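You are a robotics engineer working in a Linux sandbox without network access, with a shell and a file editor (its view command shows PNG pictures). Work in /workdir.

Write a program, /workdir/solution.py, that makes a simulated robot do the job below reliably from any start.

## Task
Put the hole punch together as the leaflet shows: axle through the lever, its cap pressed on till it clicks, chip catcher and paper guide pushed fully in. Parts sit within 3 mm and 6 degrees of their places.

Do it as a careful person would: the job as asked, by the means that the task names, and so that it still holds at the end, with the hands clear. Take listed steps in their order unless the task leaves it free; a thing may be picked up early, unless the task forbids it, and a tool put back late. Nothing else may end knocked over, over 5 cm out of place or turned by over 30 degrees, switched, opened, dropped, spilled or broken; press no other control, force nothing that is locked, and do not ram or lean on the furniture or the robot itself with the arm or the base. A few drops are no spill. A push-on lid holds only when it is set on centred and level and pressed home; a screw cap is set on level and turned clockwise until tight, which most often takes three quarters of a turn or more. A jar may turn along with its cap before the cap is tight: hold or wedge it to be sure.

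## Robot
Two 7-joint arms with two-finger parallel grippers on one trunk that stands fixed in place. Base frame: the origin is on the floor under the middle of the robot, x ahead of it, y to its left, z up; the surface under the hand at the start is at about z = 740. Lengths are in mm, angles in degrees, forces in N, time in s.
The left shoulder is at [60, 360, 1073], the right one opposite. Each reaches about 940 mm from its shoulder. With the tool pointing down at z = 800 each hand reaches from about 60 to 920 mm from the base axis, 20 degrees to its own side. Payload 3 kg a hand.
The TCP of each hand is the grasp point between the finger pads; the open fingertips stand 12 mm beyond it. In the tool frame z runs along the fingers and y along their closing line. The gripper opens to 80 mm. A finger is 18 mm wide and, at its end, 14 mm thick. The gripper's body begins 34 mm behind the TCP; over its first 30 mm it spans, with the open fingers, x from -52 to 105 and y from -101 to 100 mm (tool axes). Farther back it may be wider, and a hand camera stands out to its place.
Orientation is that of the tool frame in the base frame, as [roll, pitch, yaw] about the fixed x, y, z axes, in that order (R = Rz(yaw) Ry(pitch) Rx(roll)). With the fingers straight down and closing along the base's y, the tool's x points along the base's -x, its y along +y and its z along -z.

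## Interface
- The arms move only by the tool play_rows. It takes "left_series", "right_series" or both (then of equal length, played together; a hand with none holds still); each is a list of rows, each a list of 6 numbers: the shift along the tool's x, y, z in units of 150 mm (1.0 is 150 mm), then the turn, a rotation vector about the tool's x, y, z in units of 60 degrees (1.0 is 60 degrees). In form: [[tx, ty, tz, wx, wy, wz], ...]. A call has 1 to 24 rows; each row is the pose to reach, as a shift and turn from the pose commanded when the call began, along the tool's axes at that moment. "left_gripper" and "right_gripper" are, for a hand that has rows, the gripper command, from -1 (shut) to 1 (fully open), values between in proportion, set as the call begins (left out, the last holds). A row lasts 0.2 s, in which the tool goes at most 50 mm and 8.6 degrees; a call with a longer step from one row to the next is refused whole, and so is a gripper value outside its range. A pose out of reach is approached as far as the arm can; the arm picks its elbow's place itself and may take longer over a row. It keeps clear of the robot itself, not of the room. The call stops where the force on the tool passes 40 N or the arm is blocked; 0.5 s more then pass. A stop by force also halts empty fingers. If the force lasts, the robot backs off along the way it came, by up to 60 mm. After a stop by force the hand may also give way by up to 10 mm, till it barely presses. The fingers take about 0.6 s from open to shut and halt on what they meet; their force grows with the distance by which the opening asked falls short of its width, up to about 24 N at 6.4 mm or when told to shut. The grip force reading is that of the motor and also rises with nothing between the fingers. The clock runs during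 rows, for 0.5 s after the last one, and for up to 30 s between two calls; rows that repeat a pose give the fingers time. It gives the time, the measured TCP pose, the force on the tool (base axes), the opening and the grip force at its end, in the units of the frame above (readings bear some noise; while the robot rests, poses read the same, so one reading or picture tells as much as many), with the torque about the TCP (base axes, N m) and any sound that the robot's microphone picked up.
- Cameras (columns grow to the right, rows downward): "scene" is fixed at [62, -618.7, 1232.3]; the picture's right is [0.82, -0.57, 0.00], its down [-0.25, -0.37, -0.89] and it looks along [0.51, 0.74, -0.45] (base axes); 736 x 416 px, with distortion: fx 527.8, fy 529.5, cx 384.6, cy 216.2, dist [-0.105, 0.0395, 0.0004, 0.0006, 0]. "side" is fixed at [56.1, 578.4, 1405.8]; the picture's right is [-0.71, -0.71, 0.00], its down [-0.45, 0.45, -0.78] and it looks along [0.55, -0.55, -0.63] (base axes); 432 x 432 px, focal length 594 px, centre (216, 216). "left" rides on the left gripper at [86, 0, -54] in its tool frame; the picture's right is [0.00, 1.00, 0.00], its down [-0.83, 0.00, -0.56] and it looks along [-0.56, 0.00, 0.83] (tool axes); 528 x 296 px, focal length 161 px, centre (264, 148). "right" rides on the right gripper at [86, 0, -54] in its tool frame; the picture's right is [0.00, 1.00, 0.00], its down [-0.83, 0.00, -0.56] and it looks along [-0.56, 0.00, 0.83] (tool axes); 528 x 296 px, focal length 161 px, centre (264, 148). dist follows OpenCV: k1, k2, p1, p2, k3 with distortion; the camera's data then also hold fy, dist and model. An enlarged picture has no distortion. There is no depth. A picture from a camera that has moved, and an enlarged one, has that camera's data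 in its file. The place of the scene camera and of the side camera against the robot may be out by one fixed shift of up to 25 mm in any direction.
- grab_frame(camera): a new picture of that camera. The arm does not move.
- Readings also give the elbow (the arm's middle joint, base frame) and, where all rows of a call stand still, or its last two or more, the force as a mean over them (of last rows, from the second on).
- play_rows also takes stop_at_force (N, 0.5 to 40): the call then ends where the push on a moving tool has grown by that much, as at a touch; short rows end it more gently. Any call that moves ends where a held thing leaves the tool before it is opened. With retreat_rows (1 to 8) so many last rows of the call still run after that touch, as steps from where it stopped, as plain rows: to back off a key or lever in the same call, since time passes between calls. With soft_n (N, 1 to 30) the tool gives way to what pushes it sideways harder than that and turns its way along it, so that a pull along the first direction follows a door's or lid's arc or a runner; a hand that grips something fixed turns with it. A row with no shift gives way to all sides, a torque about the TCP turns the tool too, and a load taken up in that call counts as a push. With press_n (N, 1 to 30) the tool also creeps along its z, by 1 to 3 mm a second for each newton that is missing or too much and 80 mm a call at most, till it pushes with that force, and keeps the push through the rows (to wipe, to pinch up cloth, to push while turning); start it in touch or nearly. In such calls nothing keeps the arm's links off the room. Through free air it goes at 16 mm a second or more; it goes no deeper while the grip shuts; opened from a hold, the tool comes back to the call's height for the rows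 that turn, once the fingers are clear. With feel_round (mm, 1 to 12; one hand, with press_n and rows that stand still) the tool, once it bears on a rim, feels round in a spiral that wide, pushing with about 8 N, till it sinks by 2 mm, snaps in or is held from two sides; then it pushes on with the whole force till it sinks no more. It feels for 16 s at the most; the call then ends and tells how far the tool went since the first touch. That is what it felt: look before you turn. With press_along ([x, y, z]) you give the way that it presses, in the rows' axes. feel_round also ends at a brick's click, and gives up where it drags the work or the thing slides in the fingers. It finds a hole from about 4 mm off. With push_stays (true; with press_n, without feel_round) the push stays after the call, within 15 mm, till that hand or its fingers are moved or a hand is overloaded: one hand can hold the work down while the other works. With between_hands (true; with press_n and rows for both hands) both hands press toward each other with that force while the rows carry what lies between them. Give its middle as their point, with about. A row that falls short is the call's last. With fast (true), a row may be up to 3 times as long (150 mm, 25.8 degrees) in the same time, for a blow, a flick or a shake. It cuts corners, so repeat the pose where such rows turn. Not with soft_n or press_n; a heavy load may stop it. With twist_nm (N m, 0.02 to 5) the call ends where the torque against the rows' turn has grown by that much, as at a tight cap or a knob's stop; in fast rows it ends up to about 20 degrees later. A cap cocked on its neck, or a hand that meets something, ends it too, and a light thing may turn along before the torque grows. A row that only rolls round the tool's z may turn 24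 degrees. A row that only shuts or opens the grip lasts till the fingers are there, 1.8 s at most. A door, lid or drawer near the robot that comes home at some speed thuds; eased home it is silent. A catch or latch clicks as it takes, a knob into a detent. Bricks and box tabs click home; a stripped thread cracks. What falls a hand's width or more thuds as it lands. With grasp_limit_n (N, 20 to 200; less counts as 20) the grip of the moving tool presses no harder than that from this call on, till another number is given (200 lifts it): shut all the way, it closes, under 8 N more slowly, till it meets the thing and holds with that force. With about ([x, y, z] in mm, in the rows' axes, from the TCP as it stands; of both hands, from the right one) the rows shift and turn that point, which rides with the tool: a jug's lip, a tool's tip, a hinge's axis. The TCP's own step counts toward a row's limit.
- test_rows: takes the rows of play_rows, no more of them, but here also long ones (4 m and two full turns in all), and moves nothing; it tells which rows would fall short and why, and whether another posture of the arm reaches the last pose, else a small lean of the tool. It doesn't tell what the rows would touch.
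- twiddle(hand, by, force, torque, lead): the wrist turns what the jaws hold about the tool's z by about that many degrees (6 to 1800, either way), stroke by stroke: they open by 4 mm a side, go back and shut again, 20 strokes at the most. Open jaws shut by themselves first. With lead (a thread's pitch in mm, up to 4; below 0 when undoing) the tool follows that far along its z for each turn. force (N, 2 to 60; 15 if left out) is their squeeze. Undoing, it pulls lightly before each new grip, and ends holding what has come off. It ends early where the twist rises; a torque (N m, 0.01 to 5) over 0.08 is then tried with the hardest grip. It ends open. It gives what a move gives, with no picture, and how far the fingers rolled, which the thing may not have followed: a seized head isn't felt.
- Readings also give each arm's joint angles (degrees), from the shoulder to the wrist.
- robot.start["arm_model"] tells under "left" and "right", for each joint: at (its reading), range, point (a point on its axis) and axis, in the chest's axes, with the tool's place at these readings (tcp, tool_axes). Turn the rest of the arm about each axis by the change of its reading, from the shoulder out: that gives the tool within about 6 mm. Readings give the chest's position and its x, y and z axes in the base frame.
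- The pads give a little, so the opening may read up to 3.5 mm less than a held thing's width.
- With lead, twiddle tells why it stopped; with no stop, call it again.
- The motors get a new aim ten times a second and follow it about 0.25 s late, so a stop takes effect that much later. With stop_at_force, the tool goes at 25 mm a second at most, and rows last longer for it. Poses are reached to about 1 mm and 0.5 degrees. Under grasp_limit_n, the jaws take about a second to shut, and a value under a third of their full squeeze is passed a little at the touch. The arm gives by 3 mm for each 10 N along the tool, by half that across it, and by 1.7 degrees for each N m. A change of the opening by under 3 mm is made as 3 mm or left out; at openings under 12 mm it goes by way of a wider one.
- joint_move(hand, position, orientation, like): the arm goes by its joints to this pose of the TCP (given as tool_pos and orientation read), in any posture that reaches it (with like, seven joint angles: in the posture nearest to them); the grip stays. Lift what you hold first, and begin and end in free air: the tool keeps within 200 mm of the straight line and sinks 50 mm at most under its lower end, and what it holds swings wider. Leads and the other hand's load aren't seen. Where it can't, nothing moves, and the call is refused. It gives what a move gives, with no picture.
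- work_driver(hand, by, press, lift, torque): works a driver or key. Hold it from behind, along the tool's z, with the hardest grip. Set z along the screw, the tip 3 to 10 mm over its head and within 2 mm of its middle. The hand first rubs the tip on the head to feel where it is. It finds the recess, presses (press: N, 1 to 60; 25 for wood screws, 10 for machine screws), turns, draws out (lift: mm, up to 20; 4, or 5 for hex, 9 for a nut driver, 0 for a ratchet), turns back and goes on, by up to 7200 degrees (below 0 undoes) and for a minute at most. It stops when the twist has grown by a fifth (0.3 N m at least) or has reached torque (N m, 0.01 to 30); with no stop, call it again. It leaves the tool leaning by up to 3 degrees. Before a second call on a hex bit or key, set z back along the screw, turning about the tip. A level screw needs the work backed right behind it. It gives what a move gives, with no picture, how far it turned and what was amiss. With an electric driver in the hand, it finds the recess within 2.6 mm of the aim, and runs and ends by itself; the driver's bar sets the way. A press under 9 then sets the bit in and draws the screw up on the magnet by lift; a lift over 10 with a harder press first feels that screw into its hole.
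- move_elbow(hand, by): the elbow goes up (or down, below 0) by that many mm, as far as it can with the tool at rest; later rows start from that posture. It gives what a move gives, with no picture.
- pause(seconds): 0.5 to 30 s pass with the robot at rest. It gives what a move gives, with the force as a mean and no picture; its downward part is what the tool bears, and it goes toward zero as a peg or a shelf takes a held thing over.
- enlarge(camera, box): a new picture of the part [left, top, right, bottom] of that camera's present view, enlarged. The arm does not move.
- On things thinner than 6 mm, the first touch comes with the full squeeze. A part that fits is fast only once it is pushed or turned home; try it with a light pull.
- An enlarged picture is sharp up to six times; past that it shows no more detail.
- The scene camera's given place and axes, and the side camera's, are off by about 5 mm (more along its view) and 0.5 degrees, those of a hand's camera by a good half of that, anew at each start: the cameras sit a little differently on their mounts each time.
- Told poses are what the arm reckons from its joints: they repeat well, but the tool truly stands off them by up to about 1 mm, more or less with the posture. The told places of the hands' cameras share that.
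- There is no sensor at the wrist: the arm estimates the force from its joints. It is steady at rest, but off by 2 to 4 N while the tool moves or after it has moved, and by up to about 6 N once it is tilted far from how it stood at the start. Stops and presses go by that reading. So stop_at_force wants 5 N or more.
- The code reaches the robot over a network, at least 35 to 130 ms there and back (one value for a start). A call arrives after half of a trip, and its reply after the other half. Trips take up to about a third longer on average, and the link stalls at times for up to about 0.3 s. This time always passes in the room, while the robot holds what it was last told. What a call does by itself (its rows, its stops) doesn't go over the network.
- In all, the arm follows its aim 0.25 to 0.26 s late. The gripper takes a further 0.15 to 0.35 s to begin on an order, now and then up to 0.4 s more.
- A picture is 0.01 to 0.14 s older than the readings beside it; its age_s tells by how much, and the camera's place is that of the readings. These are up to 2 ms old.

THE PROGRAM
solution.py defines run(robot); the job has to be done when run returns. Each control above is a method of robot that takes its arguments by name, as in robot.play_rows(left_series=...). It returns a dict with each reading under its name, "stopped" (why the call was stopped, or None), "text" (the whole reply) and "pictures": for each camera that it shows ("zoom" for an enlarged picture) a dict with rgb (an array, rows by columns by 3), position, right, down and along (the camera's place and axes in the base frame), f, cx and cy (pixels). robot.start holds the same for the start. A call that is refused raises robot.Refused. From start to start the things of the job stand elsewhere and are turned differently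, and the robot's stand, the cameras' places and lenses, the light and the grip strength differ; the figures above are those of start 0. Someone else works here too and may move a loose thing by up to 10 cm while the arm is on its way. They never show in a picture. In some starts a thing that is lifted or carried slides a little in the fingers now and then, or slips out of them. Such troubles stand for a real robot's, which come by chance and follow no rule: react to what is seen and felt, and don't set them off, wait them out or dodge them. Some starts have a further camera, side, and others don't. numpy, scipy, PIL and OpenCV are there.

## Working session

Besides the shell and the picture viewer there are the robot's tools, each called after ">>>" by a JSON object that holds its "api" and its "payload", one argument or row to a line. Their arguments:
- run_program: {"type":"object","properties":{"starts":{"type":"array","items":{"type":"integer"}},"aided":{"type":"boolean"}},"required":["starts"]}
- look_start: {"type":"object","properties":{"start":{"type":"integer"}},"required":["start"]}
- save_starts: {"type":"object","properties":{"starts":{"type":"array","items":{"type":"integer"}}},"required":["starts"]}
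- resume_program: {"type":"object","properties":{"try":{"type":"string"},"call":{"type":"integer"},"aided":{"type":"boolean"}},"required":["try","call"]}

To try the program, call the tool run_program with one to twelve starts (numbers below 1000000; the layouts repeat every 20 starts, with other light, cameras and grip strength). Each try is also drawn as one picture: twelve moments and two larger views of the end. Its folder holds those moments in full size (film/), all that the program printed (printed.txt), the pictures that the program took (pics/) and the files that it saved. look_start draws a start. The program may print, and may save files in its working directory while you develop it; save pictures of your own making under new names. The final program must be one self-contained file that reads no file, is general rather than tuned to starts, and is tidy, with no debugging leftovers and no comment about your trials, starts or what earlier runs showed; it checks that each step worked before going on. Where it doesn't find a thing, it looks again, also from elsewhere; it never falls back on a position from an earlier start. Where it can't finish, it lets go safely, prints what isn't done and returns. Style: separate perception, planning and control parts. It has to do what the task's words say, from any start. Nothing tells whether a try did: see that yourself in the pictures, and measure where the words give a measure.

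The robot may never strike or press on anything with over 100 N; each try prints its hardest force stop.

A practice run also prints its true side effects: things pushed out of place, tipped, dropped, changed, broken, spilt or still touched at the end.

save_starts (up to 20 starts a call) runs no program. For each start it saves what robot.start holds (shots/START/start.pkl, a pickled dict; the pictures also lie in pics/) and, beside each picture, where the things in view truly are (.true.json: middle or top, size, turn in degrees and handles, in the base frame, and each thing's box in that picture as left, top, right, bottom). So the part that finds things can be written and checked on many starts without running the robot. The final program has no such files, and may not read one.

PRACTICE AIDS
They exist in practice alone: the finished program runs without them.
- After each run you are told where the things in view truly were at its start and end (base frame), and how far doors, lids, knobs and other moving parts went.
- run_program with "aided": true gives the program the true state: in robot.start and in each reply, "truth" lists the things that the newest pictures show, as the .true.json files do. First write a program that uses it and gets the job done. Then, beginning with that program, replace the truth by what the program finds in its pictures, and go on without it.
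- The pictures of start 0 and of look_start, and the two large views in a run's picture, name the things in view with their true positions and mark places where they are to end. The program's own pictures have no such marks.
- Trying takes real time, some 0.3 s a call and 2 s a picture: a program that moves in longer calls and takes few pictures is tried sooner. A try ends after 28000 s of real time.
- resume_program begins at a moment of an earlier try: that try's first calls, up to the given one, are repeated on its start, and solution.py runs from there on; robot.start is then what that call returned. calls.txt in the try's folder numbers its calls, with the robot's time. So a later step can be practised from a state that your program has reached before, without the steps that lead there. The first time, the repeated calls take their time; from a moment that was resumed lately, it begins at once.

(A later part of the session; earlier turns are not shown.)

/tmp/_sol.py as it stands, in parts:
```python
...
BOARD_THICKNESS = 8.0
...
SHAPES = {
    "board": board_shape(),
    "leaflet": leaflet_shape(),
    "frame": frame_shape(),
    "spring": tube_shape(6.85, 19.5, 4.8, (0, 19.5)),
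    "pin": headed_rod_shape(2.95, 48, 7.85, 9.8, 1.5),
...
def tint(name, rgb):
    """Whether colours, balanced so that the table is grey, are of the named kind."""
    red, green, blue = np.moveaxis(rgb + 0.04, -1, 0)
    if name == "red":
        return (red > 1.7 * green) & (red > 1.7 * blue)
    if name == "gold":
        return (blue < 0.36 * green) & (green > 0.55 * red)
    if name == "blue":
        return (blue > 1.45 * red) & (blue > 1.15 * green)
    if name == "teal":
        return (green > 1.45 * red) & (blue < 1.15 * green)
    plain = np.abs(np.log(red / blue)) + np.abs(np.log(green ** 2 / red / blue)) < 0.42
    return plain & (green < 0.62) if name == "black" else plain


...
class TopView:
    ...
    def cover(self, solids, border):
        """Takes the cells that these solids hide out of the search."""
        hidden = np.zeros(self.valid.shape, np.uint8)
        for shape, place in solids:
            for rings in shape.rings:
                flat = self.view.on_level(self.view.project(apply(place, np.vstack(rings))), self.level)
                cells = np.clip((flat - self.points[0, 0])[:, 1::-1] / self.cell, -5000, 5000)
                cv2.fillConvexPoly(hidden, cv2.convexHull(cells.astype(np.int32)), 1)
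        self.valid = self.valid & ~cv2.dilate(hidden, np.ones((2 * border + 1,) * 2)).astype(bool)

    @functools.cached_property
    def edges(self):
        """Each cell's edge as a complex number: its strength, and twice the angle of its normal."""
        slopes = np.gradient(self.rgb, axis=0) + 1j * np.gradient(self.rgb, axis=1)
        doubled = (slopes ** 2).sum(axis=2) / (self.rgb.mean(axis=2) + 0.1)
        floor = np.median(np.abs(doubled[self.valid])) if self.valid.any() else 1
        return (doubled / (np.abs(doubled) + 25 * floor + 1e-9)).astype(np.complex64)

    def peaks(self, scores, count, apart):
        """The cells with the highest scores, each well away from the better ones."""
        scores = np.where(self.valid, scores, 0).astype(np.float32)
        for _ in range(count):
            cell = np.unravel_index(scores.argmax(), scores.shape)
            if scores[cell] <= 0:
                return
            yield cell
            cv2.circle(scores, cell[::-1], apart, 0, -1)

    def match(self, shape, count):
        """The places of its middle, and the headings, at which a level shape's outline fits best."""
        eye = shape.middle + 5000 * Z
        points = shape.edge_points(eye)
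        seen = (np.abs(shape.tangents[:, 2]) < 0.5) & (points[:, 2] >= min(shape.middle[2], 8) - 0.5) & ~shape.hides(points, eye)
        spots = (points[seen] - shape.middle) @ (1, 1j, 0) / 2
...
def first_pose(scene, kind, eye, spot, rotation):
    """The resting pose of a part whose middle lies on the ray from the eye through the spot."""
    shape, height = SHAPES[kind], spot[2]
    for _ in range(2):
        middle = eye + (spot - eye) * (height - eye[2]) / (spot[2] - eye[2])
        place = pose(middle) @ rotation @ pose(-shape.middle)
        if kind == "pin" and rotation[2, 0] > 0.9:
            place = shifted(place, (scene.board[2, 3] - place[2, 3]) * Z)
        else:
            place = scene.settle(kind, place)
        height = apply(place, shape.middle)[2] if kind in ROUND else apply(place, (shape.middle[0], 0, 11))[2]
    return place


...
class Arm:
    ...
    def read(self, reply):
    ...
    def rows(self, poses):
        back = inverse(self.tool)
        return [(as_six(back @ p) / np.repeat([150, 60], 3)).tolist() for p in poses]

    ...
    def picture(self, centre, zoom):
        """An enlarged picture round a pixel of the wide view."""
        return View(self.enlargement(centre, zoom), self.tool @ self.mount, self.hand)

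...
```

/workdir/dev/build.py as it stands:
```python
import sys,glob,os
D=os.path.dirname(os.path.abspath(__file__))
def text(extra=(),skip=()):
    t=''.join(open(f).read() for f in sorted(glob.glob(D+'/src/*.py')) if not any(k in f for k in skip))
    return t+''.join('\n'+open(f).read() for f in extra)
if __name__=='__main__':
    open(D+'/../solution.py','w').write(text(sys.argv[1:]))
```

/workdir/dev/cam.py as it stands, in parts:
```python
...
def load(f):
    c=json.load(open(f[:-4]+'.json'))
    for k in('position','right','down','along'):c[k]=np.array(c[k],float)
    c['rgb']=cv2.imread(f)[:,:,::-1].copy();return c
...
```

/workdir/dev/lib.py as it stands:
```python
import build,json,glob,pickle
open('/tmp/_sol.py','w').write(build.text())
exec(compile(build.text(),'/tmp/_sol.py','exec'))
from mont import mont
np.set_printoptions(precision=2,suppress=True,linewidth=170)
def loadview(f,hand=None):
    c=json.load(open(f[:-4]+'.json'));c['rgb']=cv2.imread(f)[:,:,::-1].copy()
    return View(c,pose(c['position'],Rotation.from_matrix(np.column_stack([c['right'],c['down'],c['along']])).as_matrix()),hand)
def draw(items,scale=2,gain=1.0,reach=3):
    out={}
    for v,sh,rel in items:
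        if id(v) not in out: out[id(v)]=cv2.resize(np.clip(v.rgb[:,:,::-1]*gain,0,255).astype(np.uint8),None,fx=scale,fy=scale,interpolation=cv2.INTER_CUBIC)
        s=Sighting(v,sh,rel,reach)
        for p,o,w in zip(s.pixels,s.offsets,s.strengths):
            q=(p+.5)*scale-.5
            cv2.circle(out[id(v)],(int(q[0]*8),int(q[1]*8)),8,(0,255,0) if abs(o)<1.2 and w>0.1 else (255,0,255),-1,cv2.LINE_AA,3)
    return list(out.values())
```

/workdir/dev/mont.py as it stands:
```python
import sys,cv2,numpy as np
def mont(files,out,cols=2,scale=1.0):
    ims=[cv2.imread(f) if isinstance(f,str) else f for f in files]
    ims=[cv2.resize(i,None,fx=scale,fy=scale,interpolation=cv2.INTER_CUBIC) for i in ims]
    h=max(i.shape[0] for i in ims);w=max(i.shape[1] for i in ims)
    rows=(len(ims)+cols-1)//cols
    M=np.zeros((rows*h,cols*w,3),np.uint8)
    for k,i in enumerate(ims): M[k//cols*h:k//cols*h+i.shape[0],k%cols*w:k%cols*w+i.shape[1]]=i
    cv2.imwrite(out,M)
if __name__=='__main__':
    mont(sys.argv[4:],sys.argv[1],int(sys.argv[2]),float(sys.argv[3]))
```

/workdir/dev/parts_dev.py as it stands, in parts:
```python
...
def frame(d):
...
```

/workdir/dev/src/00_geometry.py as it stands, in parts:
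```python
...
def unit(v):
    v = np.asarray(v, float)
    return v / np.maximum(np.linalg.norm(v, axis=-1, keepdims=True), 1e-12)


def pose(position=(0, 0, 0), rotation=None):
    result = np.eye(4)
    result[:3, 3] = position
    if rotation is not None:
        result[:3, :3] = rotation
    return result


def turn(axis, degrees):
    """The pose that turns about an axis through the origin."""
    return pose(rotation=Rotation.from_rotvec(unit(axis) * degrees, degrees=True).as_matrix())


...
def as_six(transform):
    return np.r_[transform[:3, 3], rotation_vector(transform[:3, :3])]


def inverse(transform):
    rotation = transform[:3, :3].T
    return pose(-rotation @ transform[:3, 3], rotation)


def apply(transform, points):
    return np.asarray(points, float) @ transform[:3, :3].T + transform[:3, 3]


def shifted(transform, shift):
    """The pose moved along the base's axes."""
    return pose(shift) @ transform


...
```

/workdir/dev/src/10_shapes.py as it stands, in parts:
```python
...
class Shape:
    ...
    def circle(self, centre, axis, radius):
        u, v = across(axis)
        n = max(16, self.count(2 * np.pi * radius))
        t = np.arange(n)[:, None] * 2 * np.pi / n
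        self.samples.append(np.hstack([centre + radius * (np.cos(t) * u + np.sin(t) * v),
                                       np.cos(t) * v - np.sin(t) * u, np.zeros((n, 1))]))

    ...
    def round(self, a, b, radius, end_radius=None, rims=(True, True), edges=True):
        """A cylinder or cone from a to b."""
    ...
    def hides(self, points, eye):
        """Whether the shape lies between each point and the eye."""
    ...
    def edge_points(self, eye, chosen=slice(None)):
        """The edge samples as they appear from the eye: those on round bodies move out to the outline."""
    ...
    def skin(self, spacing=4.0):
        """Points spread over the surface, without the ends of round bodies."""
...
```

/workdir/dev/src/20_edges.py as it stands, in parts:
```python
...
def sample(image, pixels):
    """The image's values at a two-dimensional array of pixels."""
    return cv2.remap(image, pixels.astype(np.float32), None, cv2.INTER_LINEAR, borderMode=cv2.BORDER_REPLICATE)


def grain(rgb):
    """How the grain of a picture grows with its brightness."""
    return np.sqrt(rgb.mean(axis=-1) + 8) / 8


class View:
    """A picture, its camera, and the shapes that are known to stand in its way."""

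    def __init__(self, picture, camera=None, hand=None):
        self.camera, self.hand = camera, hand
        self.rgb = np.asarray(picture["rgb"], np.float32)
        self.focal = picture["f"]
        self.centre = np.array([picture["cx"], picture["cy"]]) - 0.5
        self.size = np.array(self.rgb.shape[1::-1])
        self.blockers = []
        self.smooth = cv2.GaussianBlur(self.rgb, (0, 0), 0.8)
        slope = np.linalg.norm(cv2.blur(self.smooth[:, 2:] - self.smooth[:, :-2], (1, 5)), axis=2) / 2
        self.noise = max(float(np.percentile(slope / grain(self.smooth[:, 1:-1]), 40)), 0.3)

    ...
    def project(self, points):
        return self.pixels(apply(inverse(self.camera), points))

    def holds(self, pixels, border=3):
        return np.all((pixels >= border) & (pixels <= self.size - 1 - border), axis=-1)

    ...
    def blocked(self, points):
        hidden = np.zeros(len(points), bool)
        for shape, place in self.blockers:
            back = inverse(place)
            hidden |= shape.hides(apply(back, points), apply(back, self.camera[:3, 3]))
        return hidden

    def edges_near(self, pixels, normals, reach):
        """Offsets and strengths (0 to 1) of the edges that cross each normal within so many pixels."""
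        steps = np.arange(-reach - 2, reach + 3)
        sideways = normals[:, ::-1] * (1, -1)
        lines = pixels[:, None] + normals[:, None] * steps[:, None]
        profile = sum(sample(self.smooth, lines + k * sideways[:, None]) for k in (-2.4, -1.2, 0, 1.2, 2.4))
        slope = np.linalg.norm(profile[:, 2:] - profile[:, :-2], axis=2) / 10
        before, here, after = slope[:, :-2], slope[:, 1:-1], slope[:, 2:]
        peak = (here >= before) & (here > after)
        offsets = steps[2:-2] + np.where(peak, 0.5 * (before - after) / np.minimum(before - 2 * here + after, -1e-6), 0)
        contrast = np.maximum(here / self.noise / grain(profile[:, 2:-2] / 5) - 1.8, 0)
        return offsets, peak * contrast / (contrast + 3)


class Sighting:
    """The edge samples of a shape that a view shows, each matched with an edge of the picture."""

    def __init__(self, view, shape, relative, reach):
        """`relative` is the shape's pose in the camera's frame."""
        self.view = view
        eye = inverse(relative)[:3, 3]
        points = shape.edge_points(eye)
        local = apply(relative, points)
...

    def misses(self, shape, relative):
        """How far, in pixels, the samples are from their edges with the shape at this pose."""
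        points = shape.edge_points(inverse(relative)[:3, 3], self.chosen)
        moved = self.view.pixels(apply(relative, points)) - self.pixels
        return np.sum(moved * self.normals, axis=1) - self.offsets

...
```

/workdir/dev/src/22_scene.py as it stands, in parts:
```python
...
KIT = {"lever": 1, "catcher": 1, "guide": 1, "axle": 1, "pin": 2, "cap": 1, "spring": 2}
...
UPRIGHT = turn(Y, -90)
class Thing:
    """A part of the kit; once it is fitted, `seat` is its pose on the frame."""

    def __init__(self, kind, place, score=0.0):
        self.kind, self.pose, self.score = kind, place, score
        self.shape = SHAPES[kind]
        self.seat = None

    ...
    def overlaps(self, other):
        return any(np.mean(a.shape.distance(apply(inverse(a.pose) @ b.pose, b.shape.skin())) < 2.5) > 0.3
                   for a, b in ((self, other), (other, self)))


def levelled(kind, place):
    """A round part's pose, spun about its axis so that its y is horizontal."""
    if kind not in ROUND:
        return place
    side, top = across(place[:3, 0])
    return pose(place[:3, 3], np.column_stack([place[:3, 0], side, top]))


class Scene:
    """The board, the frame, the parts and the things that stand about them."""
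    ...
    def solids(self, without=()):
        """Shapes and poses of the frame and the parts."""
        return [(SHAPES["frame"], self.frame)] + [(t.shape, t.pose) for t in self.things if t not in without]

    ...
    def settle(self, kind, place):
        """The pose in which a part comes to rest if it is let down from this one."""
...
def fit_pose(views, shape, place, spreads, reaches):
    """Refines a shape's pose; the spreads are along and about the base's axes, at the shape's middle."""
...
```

View /tmp/m.png

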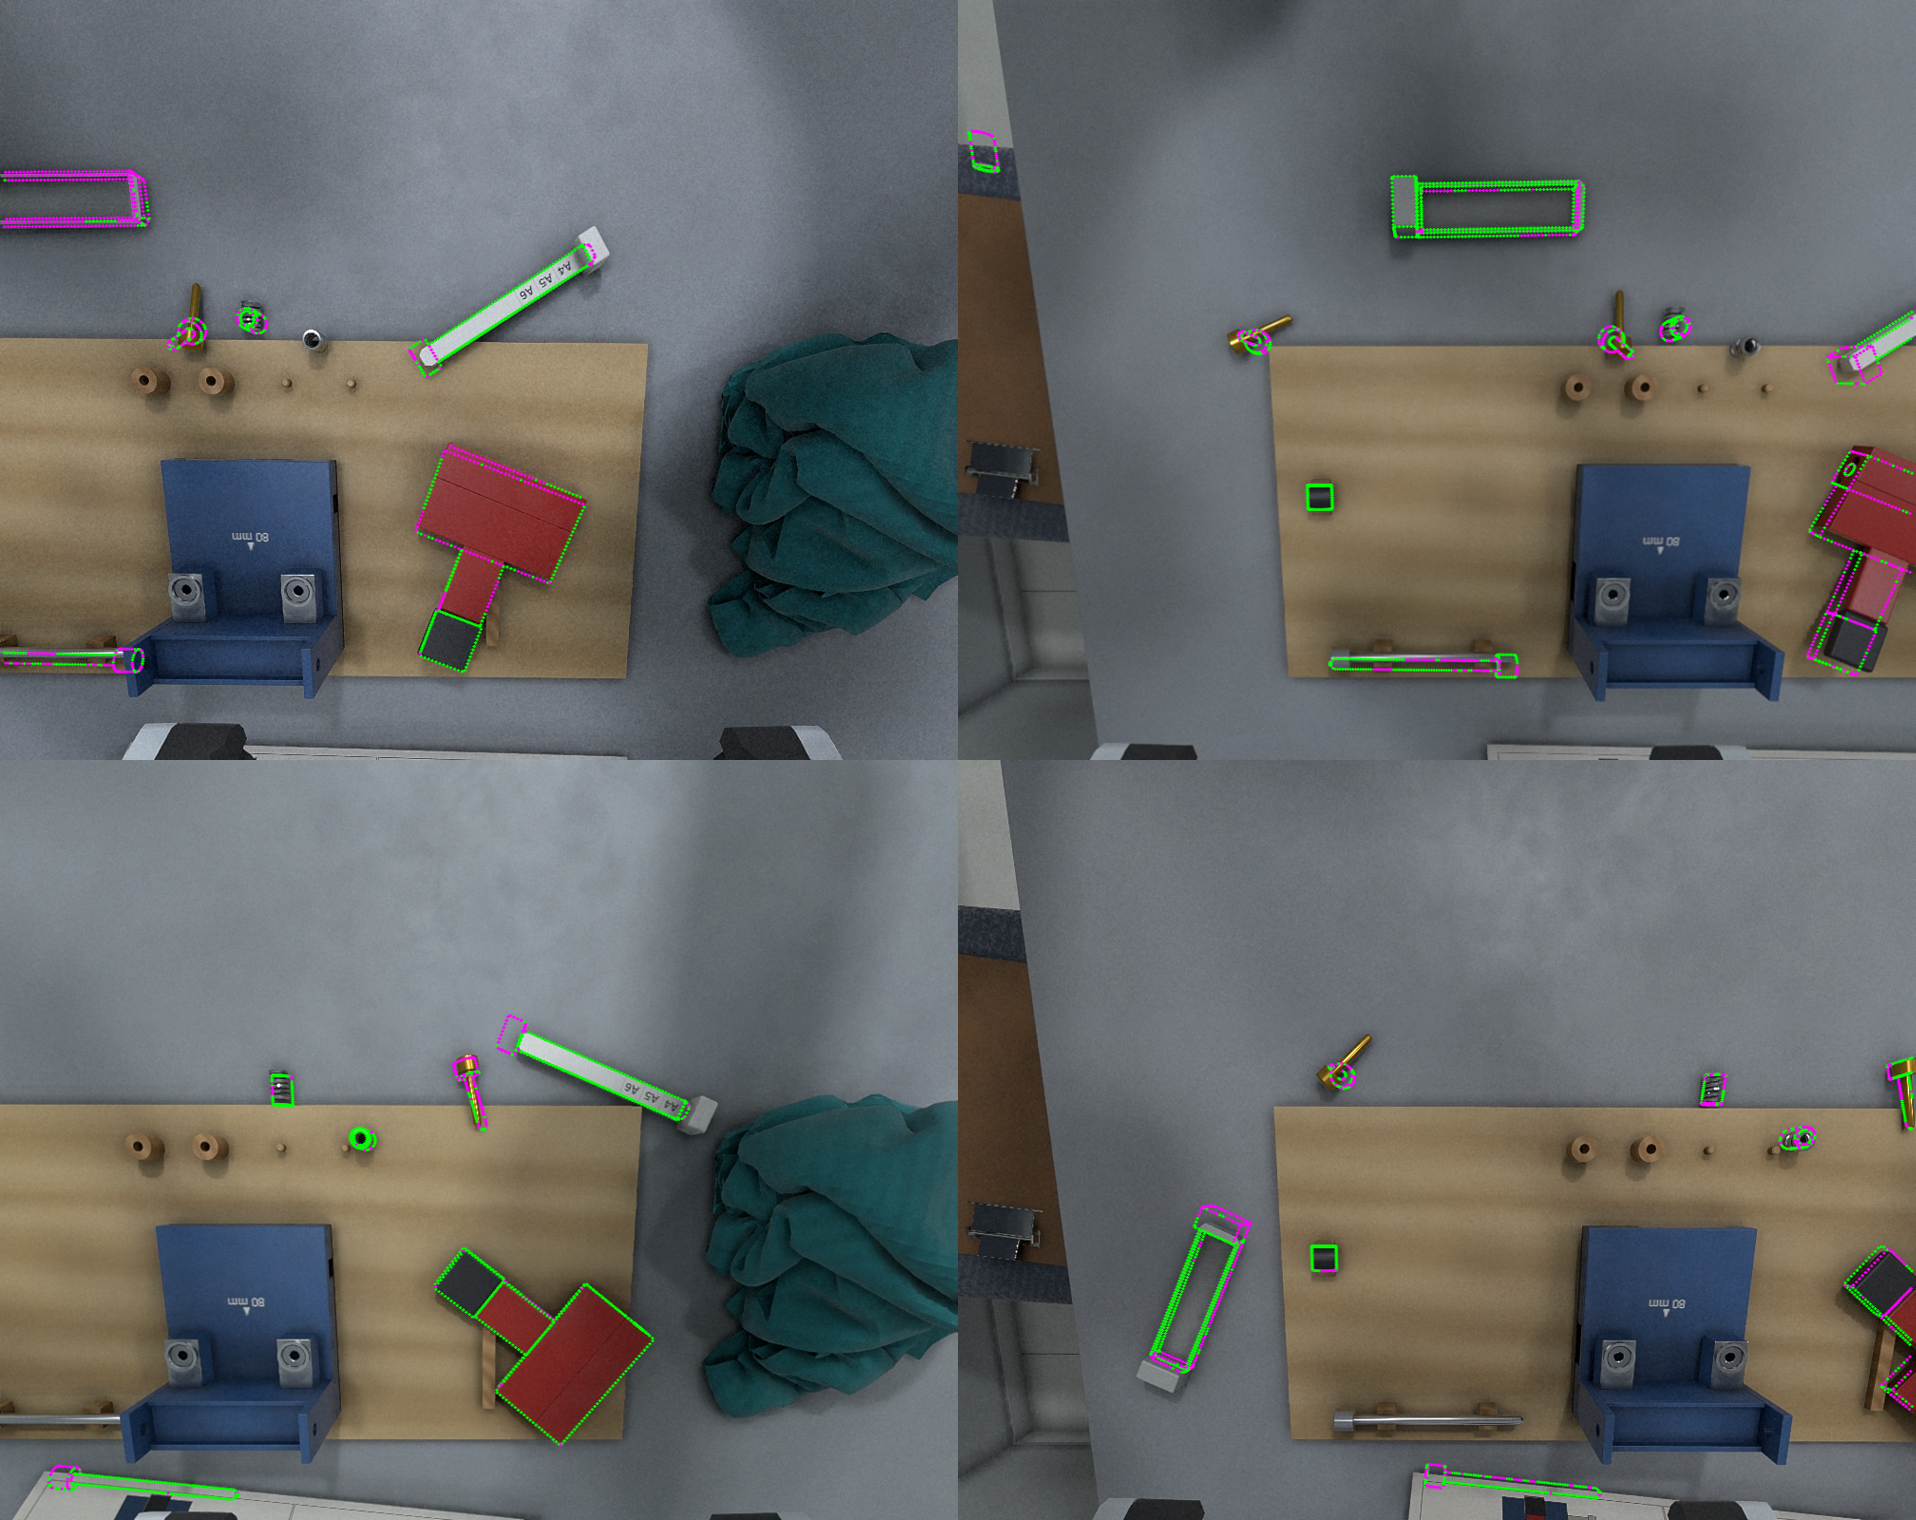

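```bash
cd /workdir/dev; python3 - <<'E'
s=open('src/20_edges.py').read()
s=s.replace('''    def edges_near(self, pixels, normals, reach):''','''    @functools.cached_property
    def grey(self):
        """The colour that the most nearly neutral part of the picture has."""
        pixels = self.smooth[::6, ::6].reshape(-1, 3) + 1
        cast = np.ptp(np.log(pixels), axis=1)
        return np.median(pixels[cast <= max(0.3, np.percentile(cast, 10))], axis=0)

    def edges(self, shrink):
        """The edge field of the picture made smaller by a whole factor."""
        if shrink not in self.fields:
            width, height = self.size // shrink
            small = cv2.resize(self.rgb[:height * shrink, :width * shrink], (width, height), interpolation=cv2.INTER_AREA)
            self.fields[shrink] = edge_field(cv2.GaussianBlur(small, (0, 0), 0.8))
        return self.fields[shrink]

    def edges_near(self, pixels, normals, reach):''')
s=s.replace("        self.blockers = []\n","        self.blockers, self.fields = [], {}\n")
s=s.replace('''class View:
    """A picture''','''def edge_field(rgb):
    """Each pixel's edge as a complex number: its strength (0 to 1), and twice the angle of its normal."""
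    slopes = np.gradient(rgb, axis=1) + 1j * np.gradient(rgb, axis=0)
    doubled = (slopes ** 2).sum(axis=2) / grain(rgb) ** 2
    size = np.abs(doubled).astype(np.float32)
    field = doubled / (cv2.dilate(size, np.ones((3, 3))) + max(20 * np.median(size), 6))
    return (cv2.GaussianBlur(np.dstack([field.real, field.imag]), (0, 0), 0.7) @ (1, 1j)).astype(np.complex64)


class View:
    """A picture''')
i=s.index('class Sighting:');j=s.index('    def misses(')
s=s[:i]+'''class Outline:
    """The edge samples of a shape that a view shows."""

    def __init__(self, view, shape, relative):
        """`relative` is the shape's pose in the camera's frame."""
        self.view = view
        eye = inverse(relative)[:3, 3]
        points = shape.edge_points(eye)
        local = apply(relative, points)
        pixels = view.pixels(local)
        tangents = (view.pixels(local + 0.01 * shape.tangents @ relative[:3, :3].T) - pixels) / 0.01
        length = np.linalg.norm(tangents, axis=1) * local[:, 2] / view.focal
        chosen = np.flatnonzero(view.holds(pixels) & (local[:, 2] > 20) & (length > 0.25))
        chosen = chosen[~shape.hides(points[chosen], eye)]
        self.chosen = chosen[~view.blocked(apply(view.camera, local[chosen]))]
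        self.pixels = pixels[self.chosen]
        self.normals = unit(tangents[self.chosen, ::-1] * (1, -1))
        self.lengths = length[self.chosen] * shape.spacing
        self.scale = view.focal / max(apply(relative, shape.points.mean(axis=0))[2], 20)

    def slide(self, radius):
        """Slides the outline by up to so many mm: the most evidence for it, its length, and the shift in pixels."""
        if not len(self.chosen):
            return 0.0, 0.0, np.zeros(2)
        shrink = max(1, round(self.scale / 1.8))
        field = self.view.edges(shrink)
        steps = np.arange(-int(radius * self.scale / shrink), int(radius * self.scale / shrink) + 1)
        shifts = np.array(list(itertools.product(steps, steps)))
        spots = np.round((self.pixels + 0.5) / shrink - 0.5).astype(int) + shifts[:, None]
        spots = np.clip(spots, 0, np.array(field.shape[::-1]) - 1)
        apart = (self.pixels[:, None] - self.pixels) / self.scale
        twins = np.exp(-np.einsum("ijk,ik->ij", apart, self.normals) ** 2 - (apart ** 2).sum(axis=2) / 16)
        crowd = twins * (self.normals @ self.normals.T) ** 2 @ self.lengths / (4 * np.sqrt(np.pi))
        weights = self.lengths / np.maximum(crowd, 1)
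        evidence = (field[spots[..., 1], spots[..., 0]] @ (weights * (self.normals @ (1, -1j)) ** 2)).real
        return evidence.max(), weights.sum(), shifts[evidence.argmax()] * shrink


class Sighting(Outline):
    """An outline with each sample matched to an edge of the picture."""

    def __init__(self, view, shape, relative, reach):
        super().__init__(view, shape, relative)
        self.offsets = self.strengths = np.zeros(0)
        if len(self.chosen):
            offsets, strengths = view.edges_near(self.pixels, self.normals, int(np.ceil(reach)))
            best = np.argmax(strengths * np.exp(-0.5 * (offsets / (0.6 * reach)) ** 2), axis=1)[:, None]
            self.offsets = np.take_along_axis(offsets, best, 1)[:, 0]
            self.strengths = np.take_along_axis(strengths, best, 1)[:, 0]

'''+s[j:]
open('src/20_edges.py','w').write(s)
E
cat > src/24_search.py <<'E'


# ======================================================================================================================
# Perception: finding things
# ======================================================================================================================

TINTS = {"lever": "red", "pin": "gold", "cap": "black", "spring": "grey", "axle": "grey", "catcher": "grey", "guide": "grey"}
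CHANCE = 0.2


def tint(name, rgb):
    """Whether colours, balanced so that the table is grey, are of the named kind."""
    red, green, blue = np.moveaxis(rgb + 0.04, -1, 0)
    if name == "red":
        return (red > 1.7 * green) & (red > 1.7 * blue)
    if name == "gold":
        return (blue < 0.36 * green) & (green > 0.55 * red)
    if name == "blue":
        return (blue > 1.45 * red) & (blue > 1.15 * green)
    if name == "teal":
        return (green > 1.45 * red) & (blue < 1.15 * green)
    plain = np.abs(np.log(red / blue)) + np.abs(np.log(green ** 2 / red / blue)) < 0.42
    return plain & (green < 0.62) if name == "black" else plain


class TopView:
    """A view laid out flat on a horizontal plane, with x along its columns and y along its rows."""

    def __init__(self, view, low, high, level, cell=1.0):
        self.view, self.level, self.cell = view, level, cell
        x, y = np.meshgrid(np.arange(low[0], high[0], cell), np.arange(low[1], high[1], cell))
        self.points = np.dstack([x, y, np.full(x.shape, level)])
        pixels = view.project(self.points)
        self.valid = view.holds(pixels, 6)
        self.rgb = sample(view.smooth, pixels)

    def mask(self, name):
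        return (tint(name, self.rgb / self.view.grey) & self.valid).astype(np.float32)

    def cover(self, solids, border=2):
        """Takes the cells that these solids hide out of the search."""
        hidden = np.zeros(self.valid.shape, np.uint8)
        for shape, place in solids:
            for rings in shape.rings:
                corners, eye = apply(place, np.vstack(rings)), self.view.camera[:3, 3]
                flat = eye + (corners - eye) * (eye[2] - self.level) / np.maximum(eye[2] - corners[:, 2:], 10)
                cells = (flat - self.points[0, 0])[:, :2] / self.cell
                cv2.fillConvexPoly(hidden, cv2.convexHull(cells.astype(np.int32)), 1)
        self.valid = self.valid & ~cv2.dilate(hidden, np.ones((2 * border + 1,) * 2)).astype(bool)

    def peaks(self, scores, count, apart):
        """The cells with the highest scores, each well away from the better ones."""
        scores = np.where(self.valid, scores, 0).astype(np.float32)
        for _ in range(count):
            cell = np.unravel_index(scores.argmax(), scores.shape)
            if scores[cell] <= 0:
                return
            yield cell
            cv2.circle(scores, cell[::-1], apart, 0, -1)

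    def match(self, shape, colour, count):
        """The places of its middle, and the headings, at which a level shape's outline and colour fit best."""
        eye = shape.middle + 5000 * Z
        points = shape.edge_points(eye)
        seen = (np.abs(shape.tangents[:, 2]) < 0.5) & ~shape.hides(points, eye)
        spots = (points[seen] - shape.middle) @ (1, 1j, 0) / 2
        doubled = -(shape.tangents[seen, :2] @ (1, 1j)) ** 2
        field = edge_field(self.rgb) * self.valid * cv2.dilate(self.mask(colour), np.ones((5, 5)))
        field = cv2.GaussianBlur(np.dstack([field.real, field.imag]), (0, 0), 1.3)[::2, ::2]
        half, headings, scores = int(shape.extent / 2) + 2, np.arange(0, 360, 4), []
        for spin in np.exp(1j * np.radians(headings)):
            kernel = np.zeros((2 * half + 1,) * 2, np.complex64)
            cells = np.round(spots * spin)
            kernel[cells.imag.astype(int) + half, cells.real.astype(int) + half] = doubled * spin ** 2
            scores.append(cv2.filter2D(field[..., 0], -1, kernel.real, borderType=cv2.BORDER_CONSTANT)
                          + cv2.filter2D(field[..., 1], -1, kernel.imag, borderType=cv2.BORDER_CONSTANT))
        best = np.kron(np.max(scores, axis=0), np.ones((2, 2)))[:self.valid.shape[0], :self.valid.shape[1]]
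        return [(self.points[i, j], headings[np.argmax([s[i // 2, j // 2] for s in scores])])
                for i, j in self.peaks(best, count, 40)]

    def blobs(self, weights, size, count, least):
        """The middles of the strongest blobs."""
        density = cv2.GaussianBlur((weights * self.valid).astype(np.float32), (0, 0), size / 4)
        return [self.points[cell] for cell in self.peaks(density - least, count, int(size))]


def postures_of(kind):
    """The rotations in which a small round part may rest."""
    lying = [turn(Z, heading) for heading in range(0, 180 if kind == "spring" else 360, 10 if kind == "pin" else 15)]
    return lying + [UPRIGHT] + [inverse(UPRIGHT)] * (kind != "spring")


def guesses(kind, top):
    """Rough places of a kind of part: where its middle is seen, and the rotations worth trying there."""
    mask = top.mask(TINTS[kind])
    if kind == "pin":
        spots = top.blobs(mask, 40, 3, 0.06)
    elif kind == "cap":
        spots = top.blobs(mask - 1.5 * cv2.blur(mask, (45, 45)), 22, 2, 0.2)
    elif kind == "spring":
        shade = top.rgb.mean(axis=2) / top.view.grey.mean()
        spots = top.blobs(np.minimum(np.abs(cv2.GaussianBlur(shade, (0, 0), 2.0) - shade), 0.25) * mask, 20, 4, 0.025)
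    else:
        return [(spot, [turn(Z, heading + more) for more in (-2, 0, 2, 178, 180, 182)])
                for spot, heading in top.match(SHAPES[kind], TINTS[kind], 3)]
    return [(spot, postures_of(kind)) for spot in spots]


def rest_along(scene, kind, eye, spot, rotation):
    """The resting pose of a part whose middle lies on the ray from the eye through the spot."""
    shape, middle = SHAPES[kind], spot
    for _ in range(2):
        place = pose(middle) @ rotation @ pose(-shape.middle)
        if kind == "pin" and rotation[2, 0] > 0.9:
            place = shifted(place, (scene.board[2, 3] - place[2, 3]) * Z)
        else:
            place = scene.settle(kind, place)
        settled = apply(place, shape.middle)
        middle = eye + (spot - eye) * (settled[2] - eye[2]) / (spot[2] - eye[2])
    return shifted(place, middle - settled)


def slide_onto(view, shape, place, radius):
    """Moves a pose across the view to where the picture's edges bear it out best; also returns the evidence."""
    outline = Outline(view, shape, inverse(view.camera) @ place)
    evidence, length, shift = outline.slide(radius)
    return shifted(place, view.camera[:3, :2] @ shift / outline.scale), evidence - CHANCE * length


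def colour_share(views, kind, place):
    inner = apply(place, SHAPES[kind].skin() * (1, 0.7, 0.7))
    tinted = [np.zeros(1, bool)]
    for view in views:
        pixels = view.project(inner)
        pixels = pixels[view.holds(pixels) & ~view.blocked(inner)]
        if len(pixels):
            tinted.append(tint(TINTS[kind], sample(view.smooth, pixels[None])[0] / view.grey))
    return np.mean(np.concatenate(tinted))


def appraise(views, kind, place):
    """A part at this pose, with the evidence for it in its best view and the share of its outline seen there."""
    slides = [Outline(view, SHAPES[kind], inverse(view.camera) @ place).slide(0.7) for view in views]
    evidence, length, _ = max(slides, key=lambda slide: slide[0] - CHANCE * slide[1])
    colour = min(1, colour_share(views, kind, place) / 0.5)
    thing = Thing(kind, levelled(kind, place))
    thing.evidence, thing.share = evidence * colour - CHANCE * length, evidence * colour / max(length, 1)
    return thing


def identify(scene, kind, view, spot, rotations, radius):
    """The best fit of a resting part round a spot that a view shows."""
    shape, eye = SHAPES[kind], view.camera[:3, 3]
    tries = [(*slide_onto(view, shape, rest_along(scene, kind, eye, spot, rotation), radius), rotation) for rotation in rotations]
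    found = []
    for place, _, rotation in sorted(tries, key=lambda item: -item[1])[:3]:
        middle = apply(place, shape.middle)
        place = rest_along(scene, kind, eye, middle, rotation)
        reaches = np.maximum(np.array((3, 2, 1.5, 1, 0.7)) * view.focal / np.linalg.norm(middle - eye), 2.5)
        found.append(appraise([view], kind, fit_pose([view], shape, place, (3, 3, 0.7, 2, 2, 6), reaches)))
    return max(found, key=lambda thing: thing.evidence)


def ring_contrast(view, inner, outer, places):
    """For each pose, how much brighter the picture is at the inner points than at the outer ones."""
    brightness, total = cv2.GaussianBlur(np.log(view.smooth.mean(axis=2) + 10), (0, 0), 0.8), 0
    pixels = [view.project(np.einsum("nij,mj->nmi", places[:, :3, :3], ring) + places[:, None, :3, 3]) for ring in (inner, outer)]
    step = sample(brightness, pixels[0]) - sample(brightness, pixels[1])
    return (np.clip(step, -0.3, 0.3) * view.holds(pixels[0]) * view.holds(pixels[1])).sum(axis=1)


def find_leaflet(scene, views):
    """The pose of the bright card behind the board, if there is one."""
    shape = SHAPES["leaflet"]
    inward = np.cross(shape.tangents, shape.planes[0, 4, :3])
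    inward *= np.sign(np.sum(inward * (shape.points.mean(axis=0) - shape.points), axis=1))[:, None]
    place = scene.board @ pose((220, 0, -BOARD_THICKNESS))
    for width, steps in ((10, (8, 12, 3)), (3, (1.5, 2, 0.5))):
        grid = itertools.product(np.arange(-11, 12) * steps[0], np.arange(-12, 13) * steps[1], np.arange(-5, 6) * steps[2])
        places = np.array([place @ pose((x, y, 0)) @ turn(Z, yaw) for x, y, yaw in grid])
        contrast = sum(ring_contrast(view, shape.points + width * inward, shape.points - width * inward, places) for view in views)
        place = places[contrast.argmax()]
    return place if contrast.max() > 5 else None


def find_clutter(scene, views):
    """Points on the heap of cloth beside the board, taken to rise steeply from its rim."""
    points = [np.zeros((0, 3))]
    for view in views:
        eye = view.camera[:3, 3]
        top = TopView(view, eye[:2] - (350, 500), eye[:2] + 500, scene.table, 5.0)
        heap = cv2.morphologyEx(top.mask("teal").astype(np.uint8), cv2.MORPH_CLOSE, np.ones((3, 3)))
        inside = cv2.distanceTransform(cv2.morphologyEx(heap, cv2.MORPH_OPEN, np.ones((5, 5))), cv2.DIST_L2, 3) * top.cell
        chosen = (inside > 0) & (np.sign(top.points[..., 1] - scene.board[1, 3]) == np.sign(eye[1] - scene.board[1, 3]))
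        points.append(top.points[chosen] + np.outer(np.minimum(1.5 * inside[chosen], 150), Z))
    return np.vstack(points)
E
sed -i 's/def __init__(self, kind, place, score=0.0):/def __init__(self, kind, place):/; s/self.kind, self.pose, self.score = kind, place, score/self.kind, self.pose, self.shape = kind, place, SHAPES[kind]/; s/^        self.shape = SHAPES\[kind\]$/        self.evidence = self.share = 0.0/' src/22_scene.py
cat > t8.py <<'E'
from lib import *
import time,sys
S=pickle.load(open('survey.pkl','rb'))
NM={'return spring':'spring','punch pin':'pin','punch lever':'lever','lever axle':'axle','axle cap':'cap','chip catcher':'catcher','paper guide':'guide'}
ims=[]
for s in map(int,sys.argv[1:]):
    d=S[s];sc=Scene();sc.frame=pose(d['F']);sc.board=pose(d['F']-(30,0,0));F=d['F']
    tops=[];t0=time.time();W=[View(d[h][2],d[h][1],h) for h in('left','right')]
    sc.leaflet=find_leaflet(sc,W);sc.clutter=find_clutter(sc,W)
    print(s,'leaf',as_six(sc.leaflet@pose((96,0,0))),[(t['centre'],t['yaw']+90) for t in d['truth'] if 'leaf' in t['name']],len(sc.clutter),sc.clutter.min(0)-F,'%.1fs'%(time.time()-t0))
    for h in('left','right'):
        v=View(d[h][0],d[h][1],h);v.blockers=sc.solids()
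        c=v.camera[:3,3];t=TopView(v,(F[0]-420,max(c[1]-380,F[1]-470)),(F[0]+150,min(c[1]+380,F[1]+470)),F[2]+6);t.cover(sc.solids()+[(SHAPES['leaflet'],sc.leaflet)],2);tops.append(t)
    for kind in KIT:
        t0=time.time();c=[]
        for t in tops:
            for spot,rots in guesses(kind,t): c.append(identify(sc,kind,t.view,spot,rots,{'spring':6,'cap':5,'pin':14}.get(kind,18)));c[-1].v=t.view
        c.sort(key=lambda t:-t.evidence);tr=[np.array(t['centre']) for t in d['truth'] if NM.get(t['name'])==kind]
        acc=[]
        for t in c:
            if len(acc)<KIT[kind] and not any(t.overlaps(o) for o in acc): acc.append(t)
        print(s,kind,'%.1fs'%(time.time()-t0),' | '.join('%s%.0f %.2f e%.0f'%('*'*(t in acc),t.evidence,t.share,min([np.linalg.norm(t.middle-q) for q in tr]+[999])) for t in c[:6]))
        sc.things+=acc
        for t in tops: t.cover([(a.shape,a.pose) for a in acc],2)
    for t in tops: t.view.blockers=[]
    ims+=draw([(t.view,a.shape,inverse(t.view.camera)@a.pose) for t in tops for a in sc.things],1,1.3)
mont(ims[:4],'/tmp/m.png',2,0.95)
E
python3 t8.py 32 23 25 26
```

```text
32 leaf [893.47  18.49 740.     0.     0.    -1.5 ] [([894.0, 19.0, 873.0], -1.0)] 2098 [-163.18  354.45   -0.84] 1.6s
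32 lever 4.3s *124 0.37 e9 | 91 0.32 e9 | 25 0.24 e87 | -52 0.11 e38 | -90 0.07 e46 | -93 0.06 e55
32 catcher 4.3s *287 0.50 e1 | 175 0.45 e1 | 175 0.37 e19 | 98 0.32 e28 | -52 0.14 e321 | -165 0.02 e317
32 guide 2.9s *129 0.50 e1 | 100 0.47 e18 | 86 0.35 e451 | 63 0.42 e440 | 26 0.25 e440 | 25 0.24 e489
32 axle 2.6s *64 0.38 e6 | 35 0.38 e15 | 12 0.26 e30 | 5 0.21 e35 | -6 0.18 e21 | -38 0.09 e387
32 pin 1.3s *11 0.27 e4 | 8 0.25 e5 | *6 0.24 e1
32 cap 0.7s *29 0.55 e1 | 5 0.25 e446 | -5 0.15 e294 | -6 0.15 e271
32 spring 0.8s *12 0.34 e5 | 9 0.32 e7 | *3 0.24 e489 | -1 0.19 e16 | -1 0.19 e13 | -5 0.16 e490
23 leaf [976.01  -7.9  740.     0.     0.    -6.5 ] [] 2051 [-163.65  355.67   -0.84] 1.4s
23 lever 4.3s *254 0.56 e2 | 5 0.21 e88 | -34 0.15 e37 | -95 0.00 e73 | -120 0.02 e49 | -120 0.01 e43
23 catcher 3.9s *203 0.41 e1 | 101 0.30 e8 | -2 0.20 e488 | -11 0.19 e481 | -24 0.17 e605 | -61 0.14 e183
23 guide 2.7s *146 0.46 e2 | 90 0.36 e514 | 77 0.48 e501 | 51 0.30 e312 | 24 0.24 e535 | 18 0.23 e500
23 axle 2.4s *49 0.46 e31 | 48 0.34 e2 | 32 0.38 e19 | 22 0.27 e298 | 22 0.26 e21 | 13 0.23 e21
23 pin 1.2s *27 0.46 e2 | *11 0.27 e2 | -5 0.13 e24
23 cap 0.7s *25 0.52 e1 | 2 0.22 e302 | -9 0.11 e559 | -9 0.11 e612
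23 spring 0.7s *25 0.45 e2 | 14 0.32 e1 | *12 0.36 e3 | 11 0.34 e5 | -7 0.10 e370 | -8 0.09 e253
25 leaf [894.8   76.66 740.     0.     0.    -2.5 ] [] 2067 [-163.98  357.8    -0.84] 1.5s
25 lever 4.0s *281 0.59 e2 | -34 0.15 e37 | -53 0.13 e65 | -91 0.00 e77 | -104 0.00 e115 | -132 0.00 e58
25 catcher 3.8s *242 0.45 e1 | 35 0.26 e222 | -45 0.15 e529 | -59 0.14 e196 | -90 0.11 e645 | -162 0.01 e114
25 guide 2.6s *158 0.60 e2 | 123 0.42 e415 | 90 0.43 e20 | 89 0.53 e399 | 30 0.25 e398 | 25 0.25 e437
25 axle 2.3s *61 0.37 e4 | 60 0.50 e8 | 37 0.30 e19 | 35 0.29 e474 | 32 0.29 e258 | -8 0.17 e74
25 pin 1.5s *45 0.48 e2 | *40 0.46 e2 | 39 0.46 e0 | 34 0.42 e2
25 cap 0.6s *29 0.56 e0 | -1 0.18 e488 | -6 0.12 e586 | -10 0.08 e627
25 spring 0.6s *21 0.40 e0 | *4 0.23 e4 | 4 0.24 e1 | -3 0.17 e361 | -4 0.16 e25 | -11 0.11 e383
26 leaf [935.2   70.69 740.     0.     0.     4.5 ] [] 2065 [-162.87  355.21   -0.84] 1.5s
26 lever 4.2s *273 0.55 e2 | 49 0.28 e18 | 19 0.22 e90 | -2 0.20 e89 | -62 0.10 e69 | -68 0.10 e85
26 catcher 4.2s *302 0.49 e0 | 280 0.50 e1 | 111 0.35 e38 | 99 0.32 e37 | 79 0.28 e37 | 64 0.28 e43
26 guide 2.7s *205 0.58 e0 | 120 0.41 e20 | 118 0.41 e491 | 75 0.47 e484 | 37 0.27 e478 | 11 0.22 e513
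26 axle 2.4s *53 0.35 e19 | 44 0.32 e250 | 43 0.32 e26 | 35 0.30 e53 | 33 0.30 e299 | -4 0.19 e361
26 pin 1.2s *45 0.50 e2 | 24 0.35 e3 | *22 0.34 e3
26 cap 0.6s *28 0.54 e1 | 4 0.24 e300 | 1 0.21 e304 | 0 0.20 e498
26 spring 0.7s *24 0.42 e1 | 16 0.34 e2 | *8 0.31 e119 | 4 0.25 e0 | -1 0.19 e433 | -3 0.16 e113
```

```bash
cd /workdir/dev; cat >> t8.py <<'E'
E
python3 - <<'E'
s=open('t8.py').read()
s=s.replace("""    ims+=draw([(t.view,a.shape,inverse(t.view.camera)@a.pose) for t in tops for a in sc.things],1,1.3)
mont(ims[:4],'/tmp/m.png',2,0.95)""","""    for a in sc.things:
        if a.kind in os.environ.get('K','pin spring axle lever'):
            v=a.v;k=min(5,160/a.shape.extent/1.6);im=draw([(v,a.shape,inverse(v.camera)@a.pose)],k,1.3)[0];u,w=(v.project(a.middle)*k).astype(int)
            ims.append(np.pad(im,((160,160),(160,160),(0,0)))[w:w+320,u:u+320])
mont(ims[:30],'/tmp/m.png',6,1)""").replace("import time,sys","import time,sys,os")
open('t8.py','w').write(s)
E
python3 t8.py 32 23 25 26 >/dev/null
```

```text
(no output)
```

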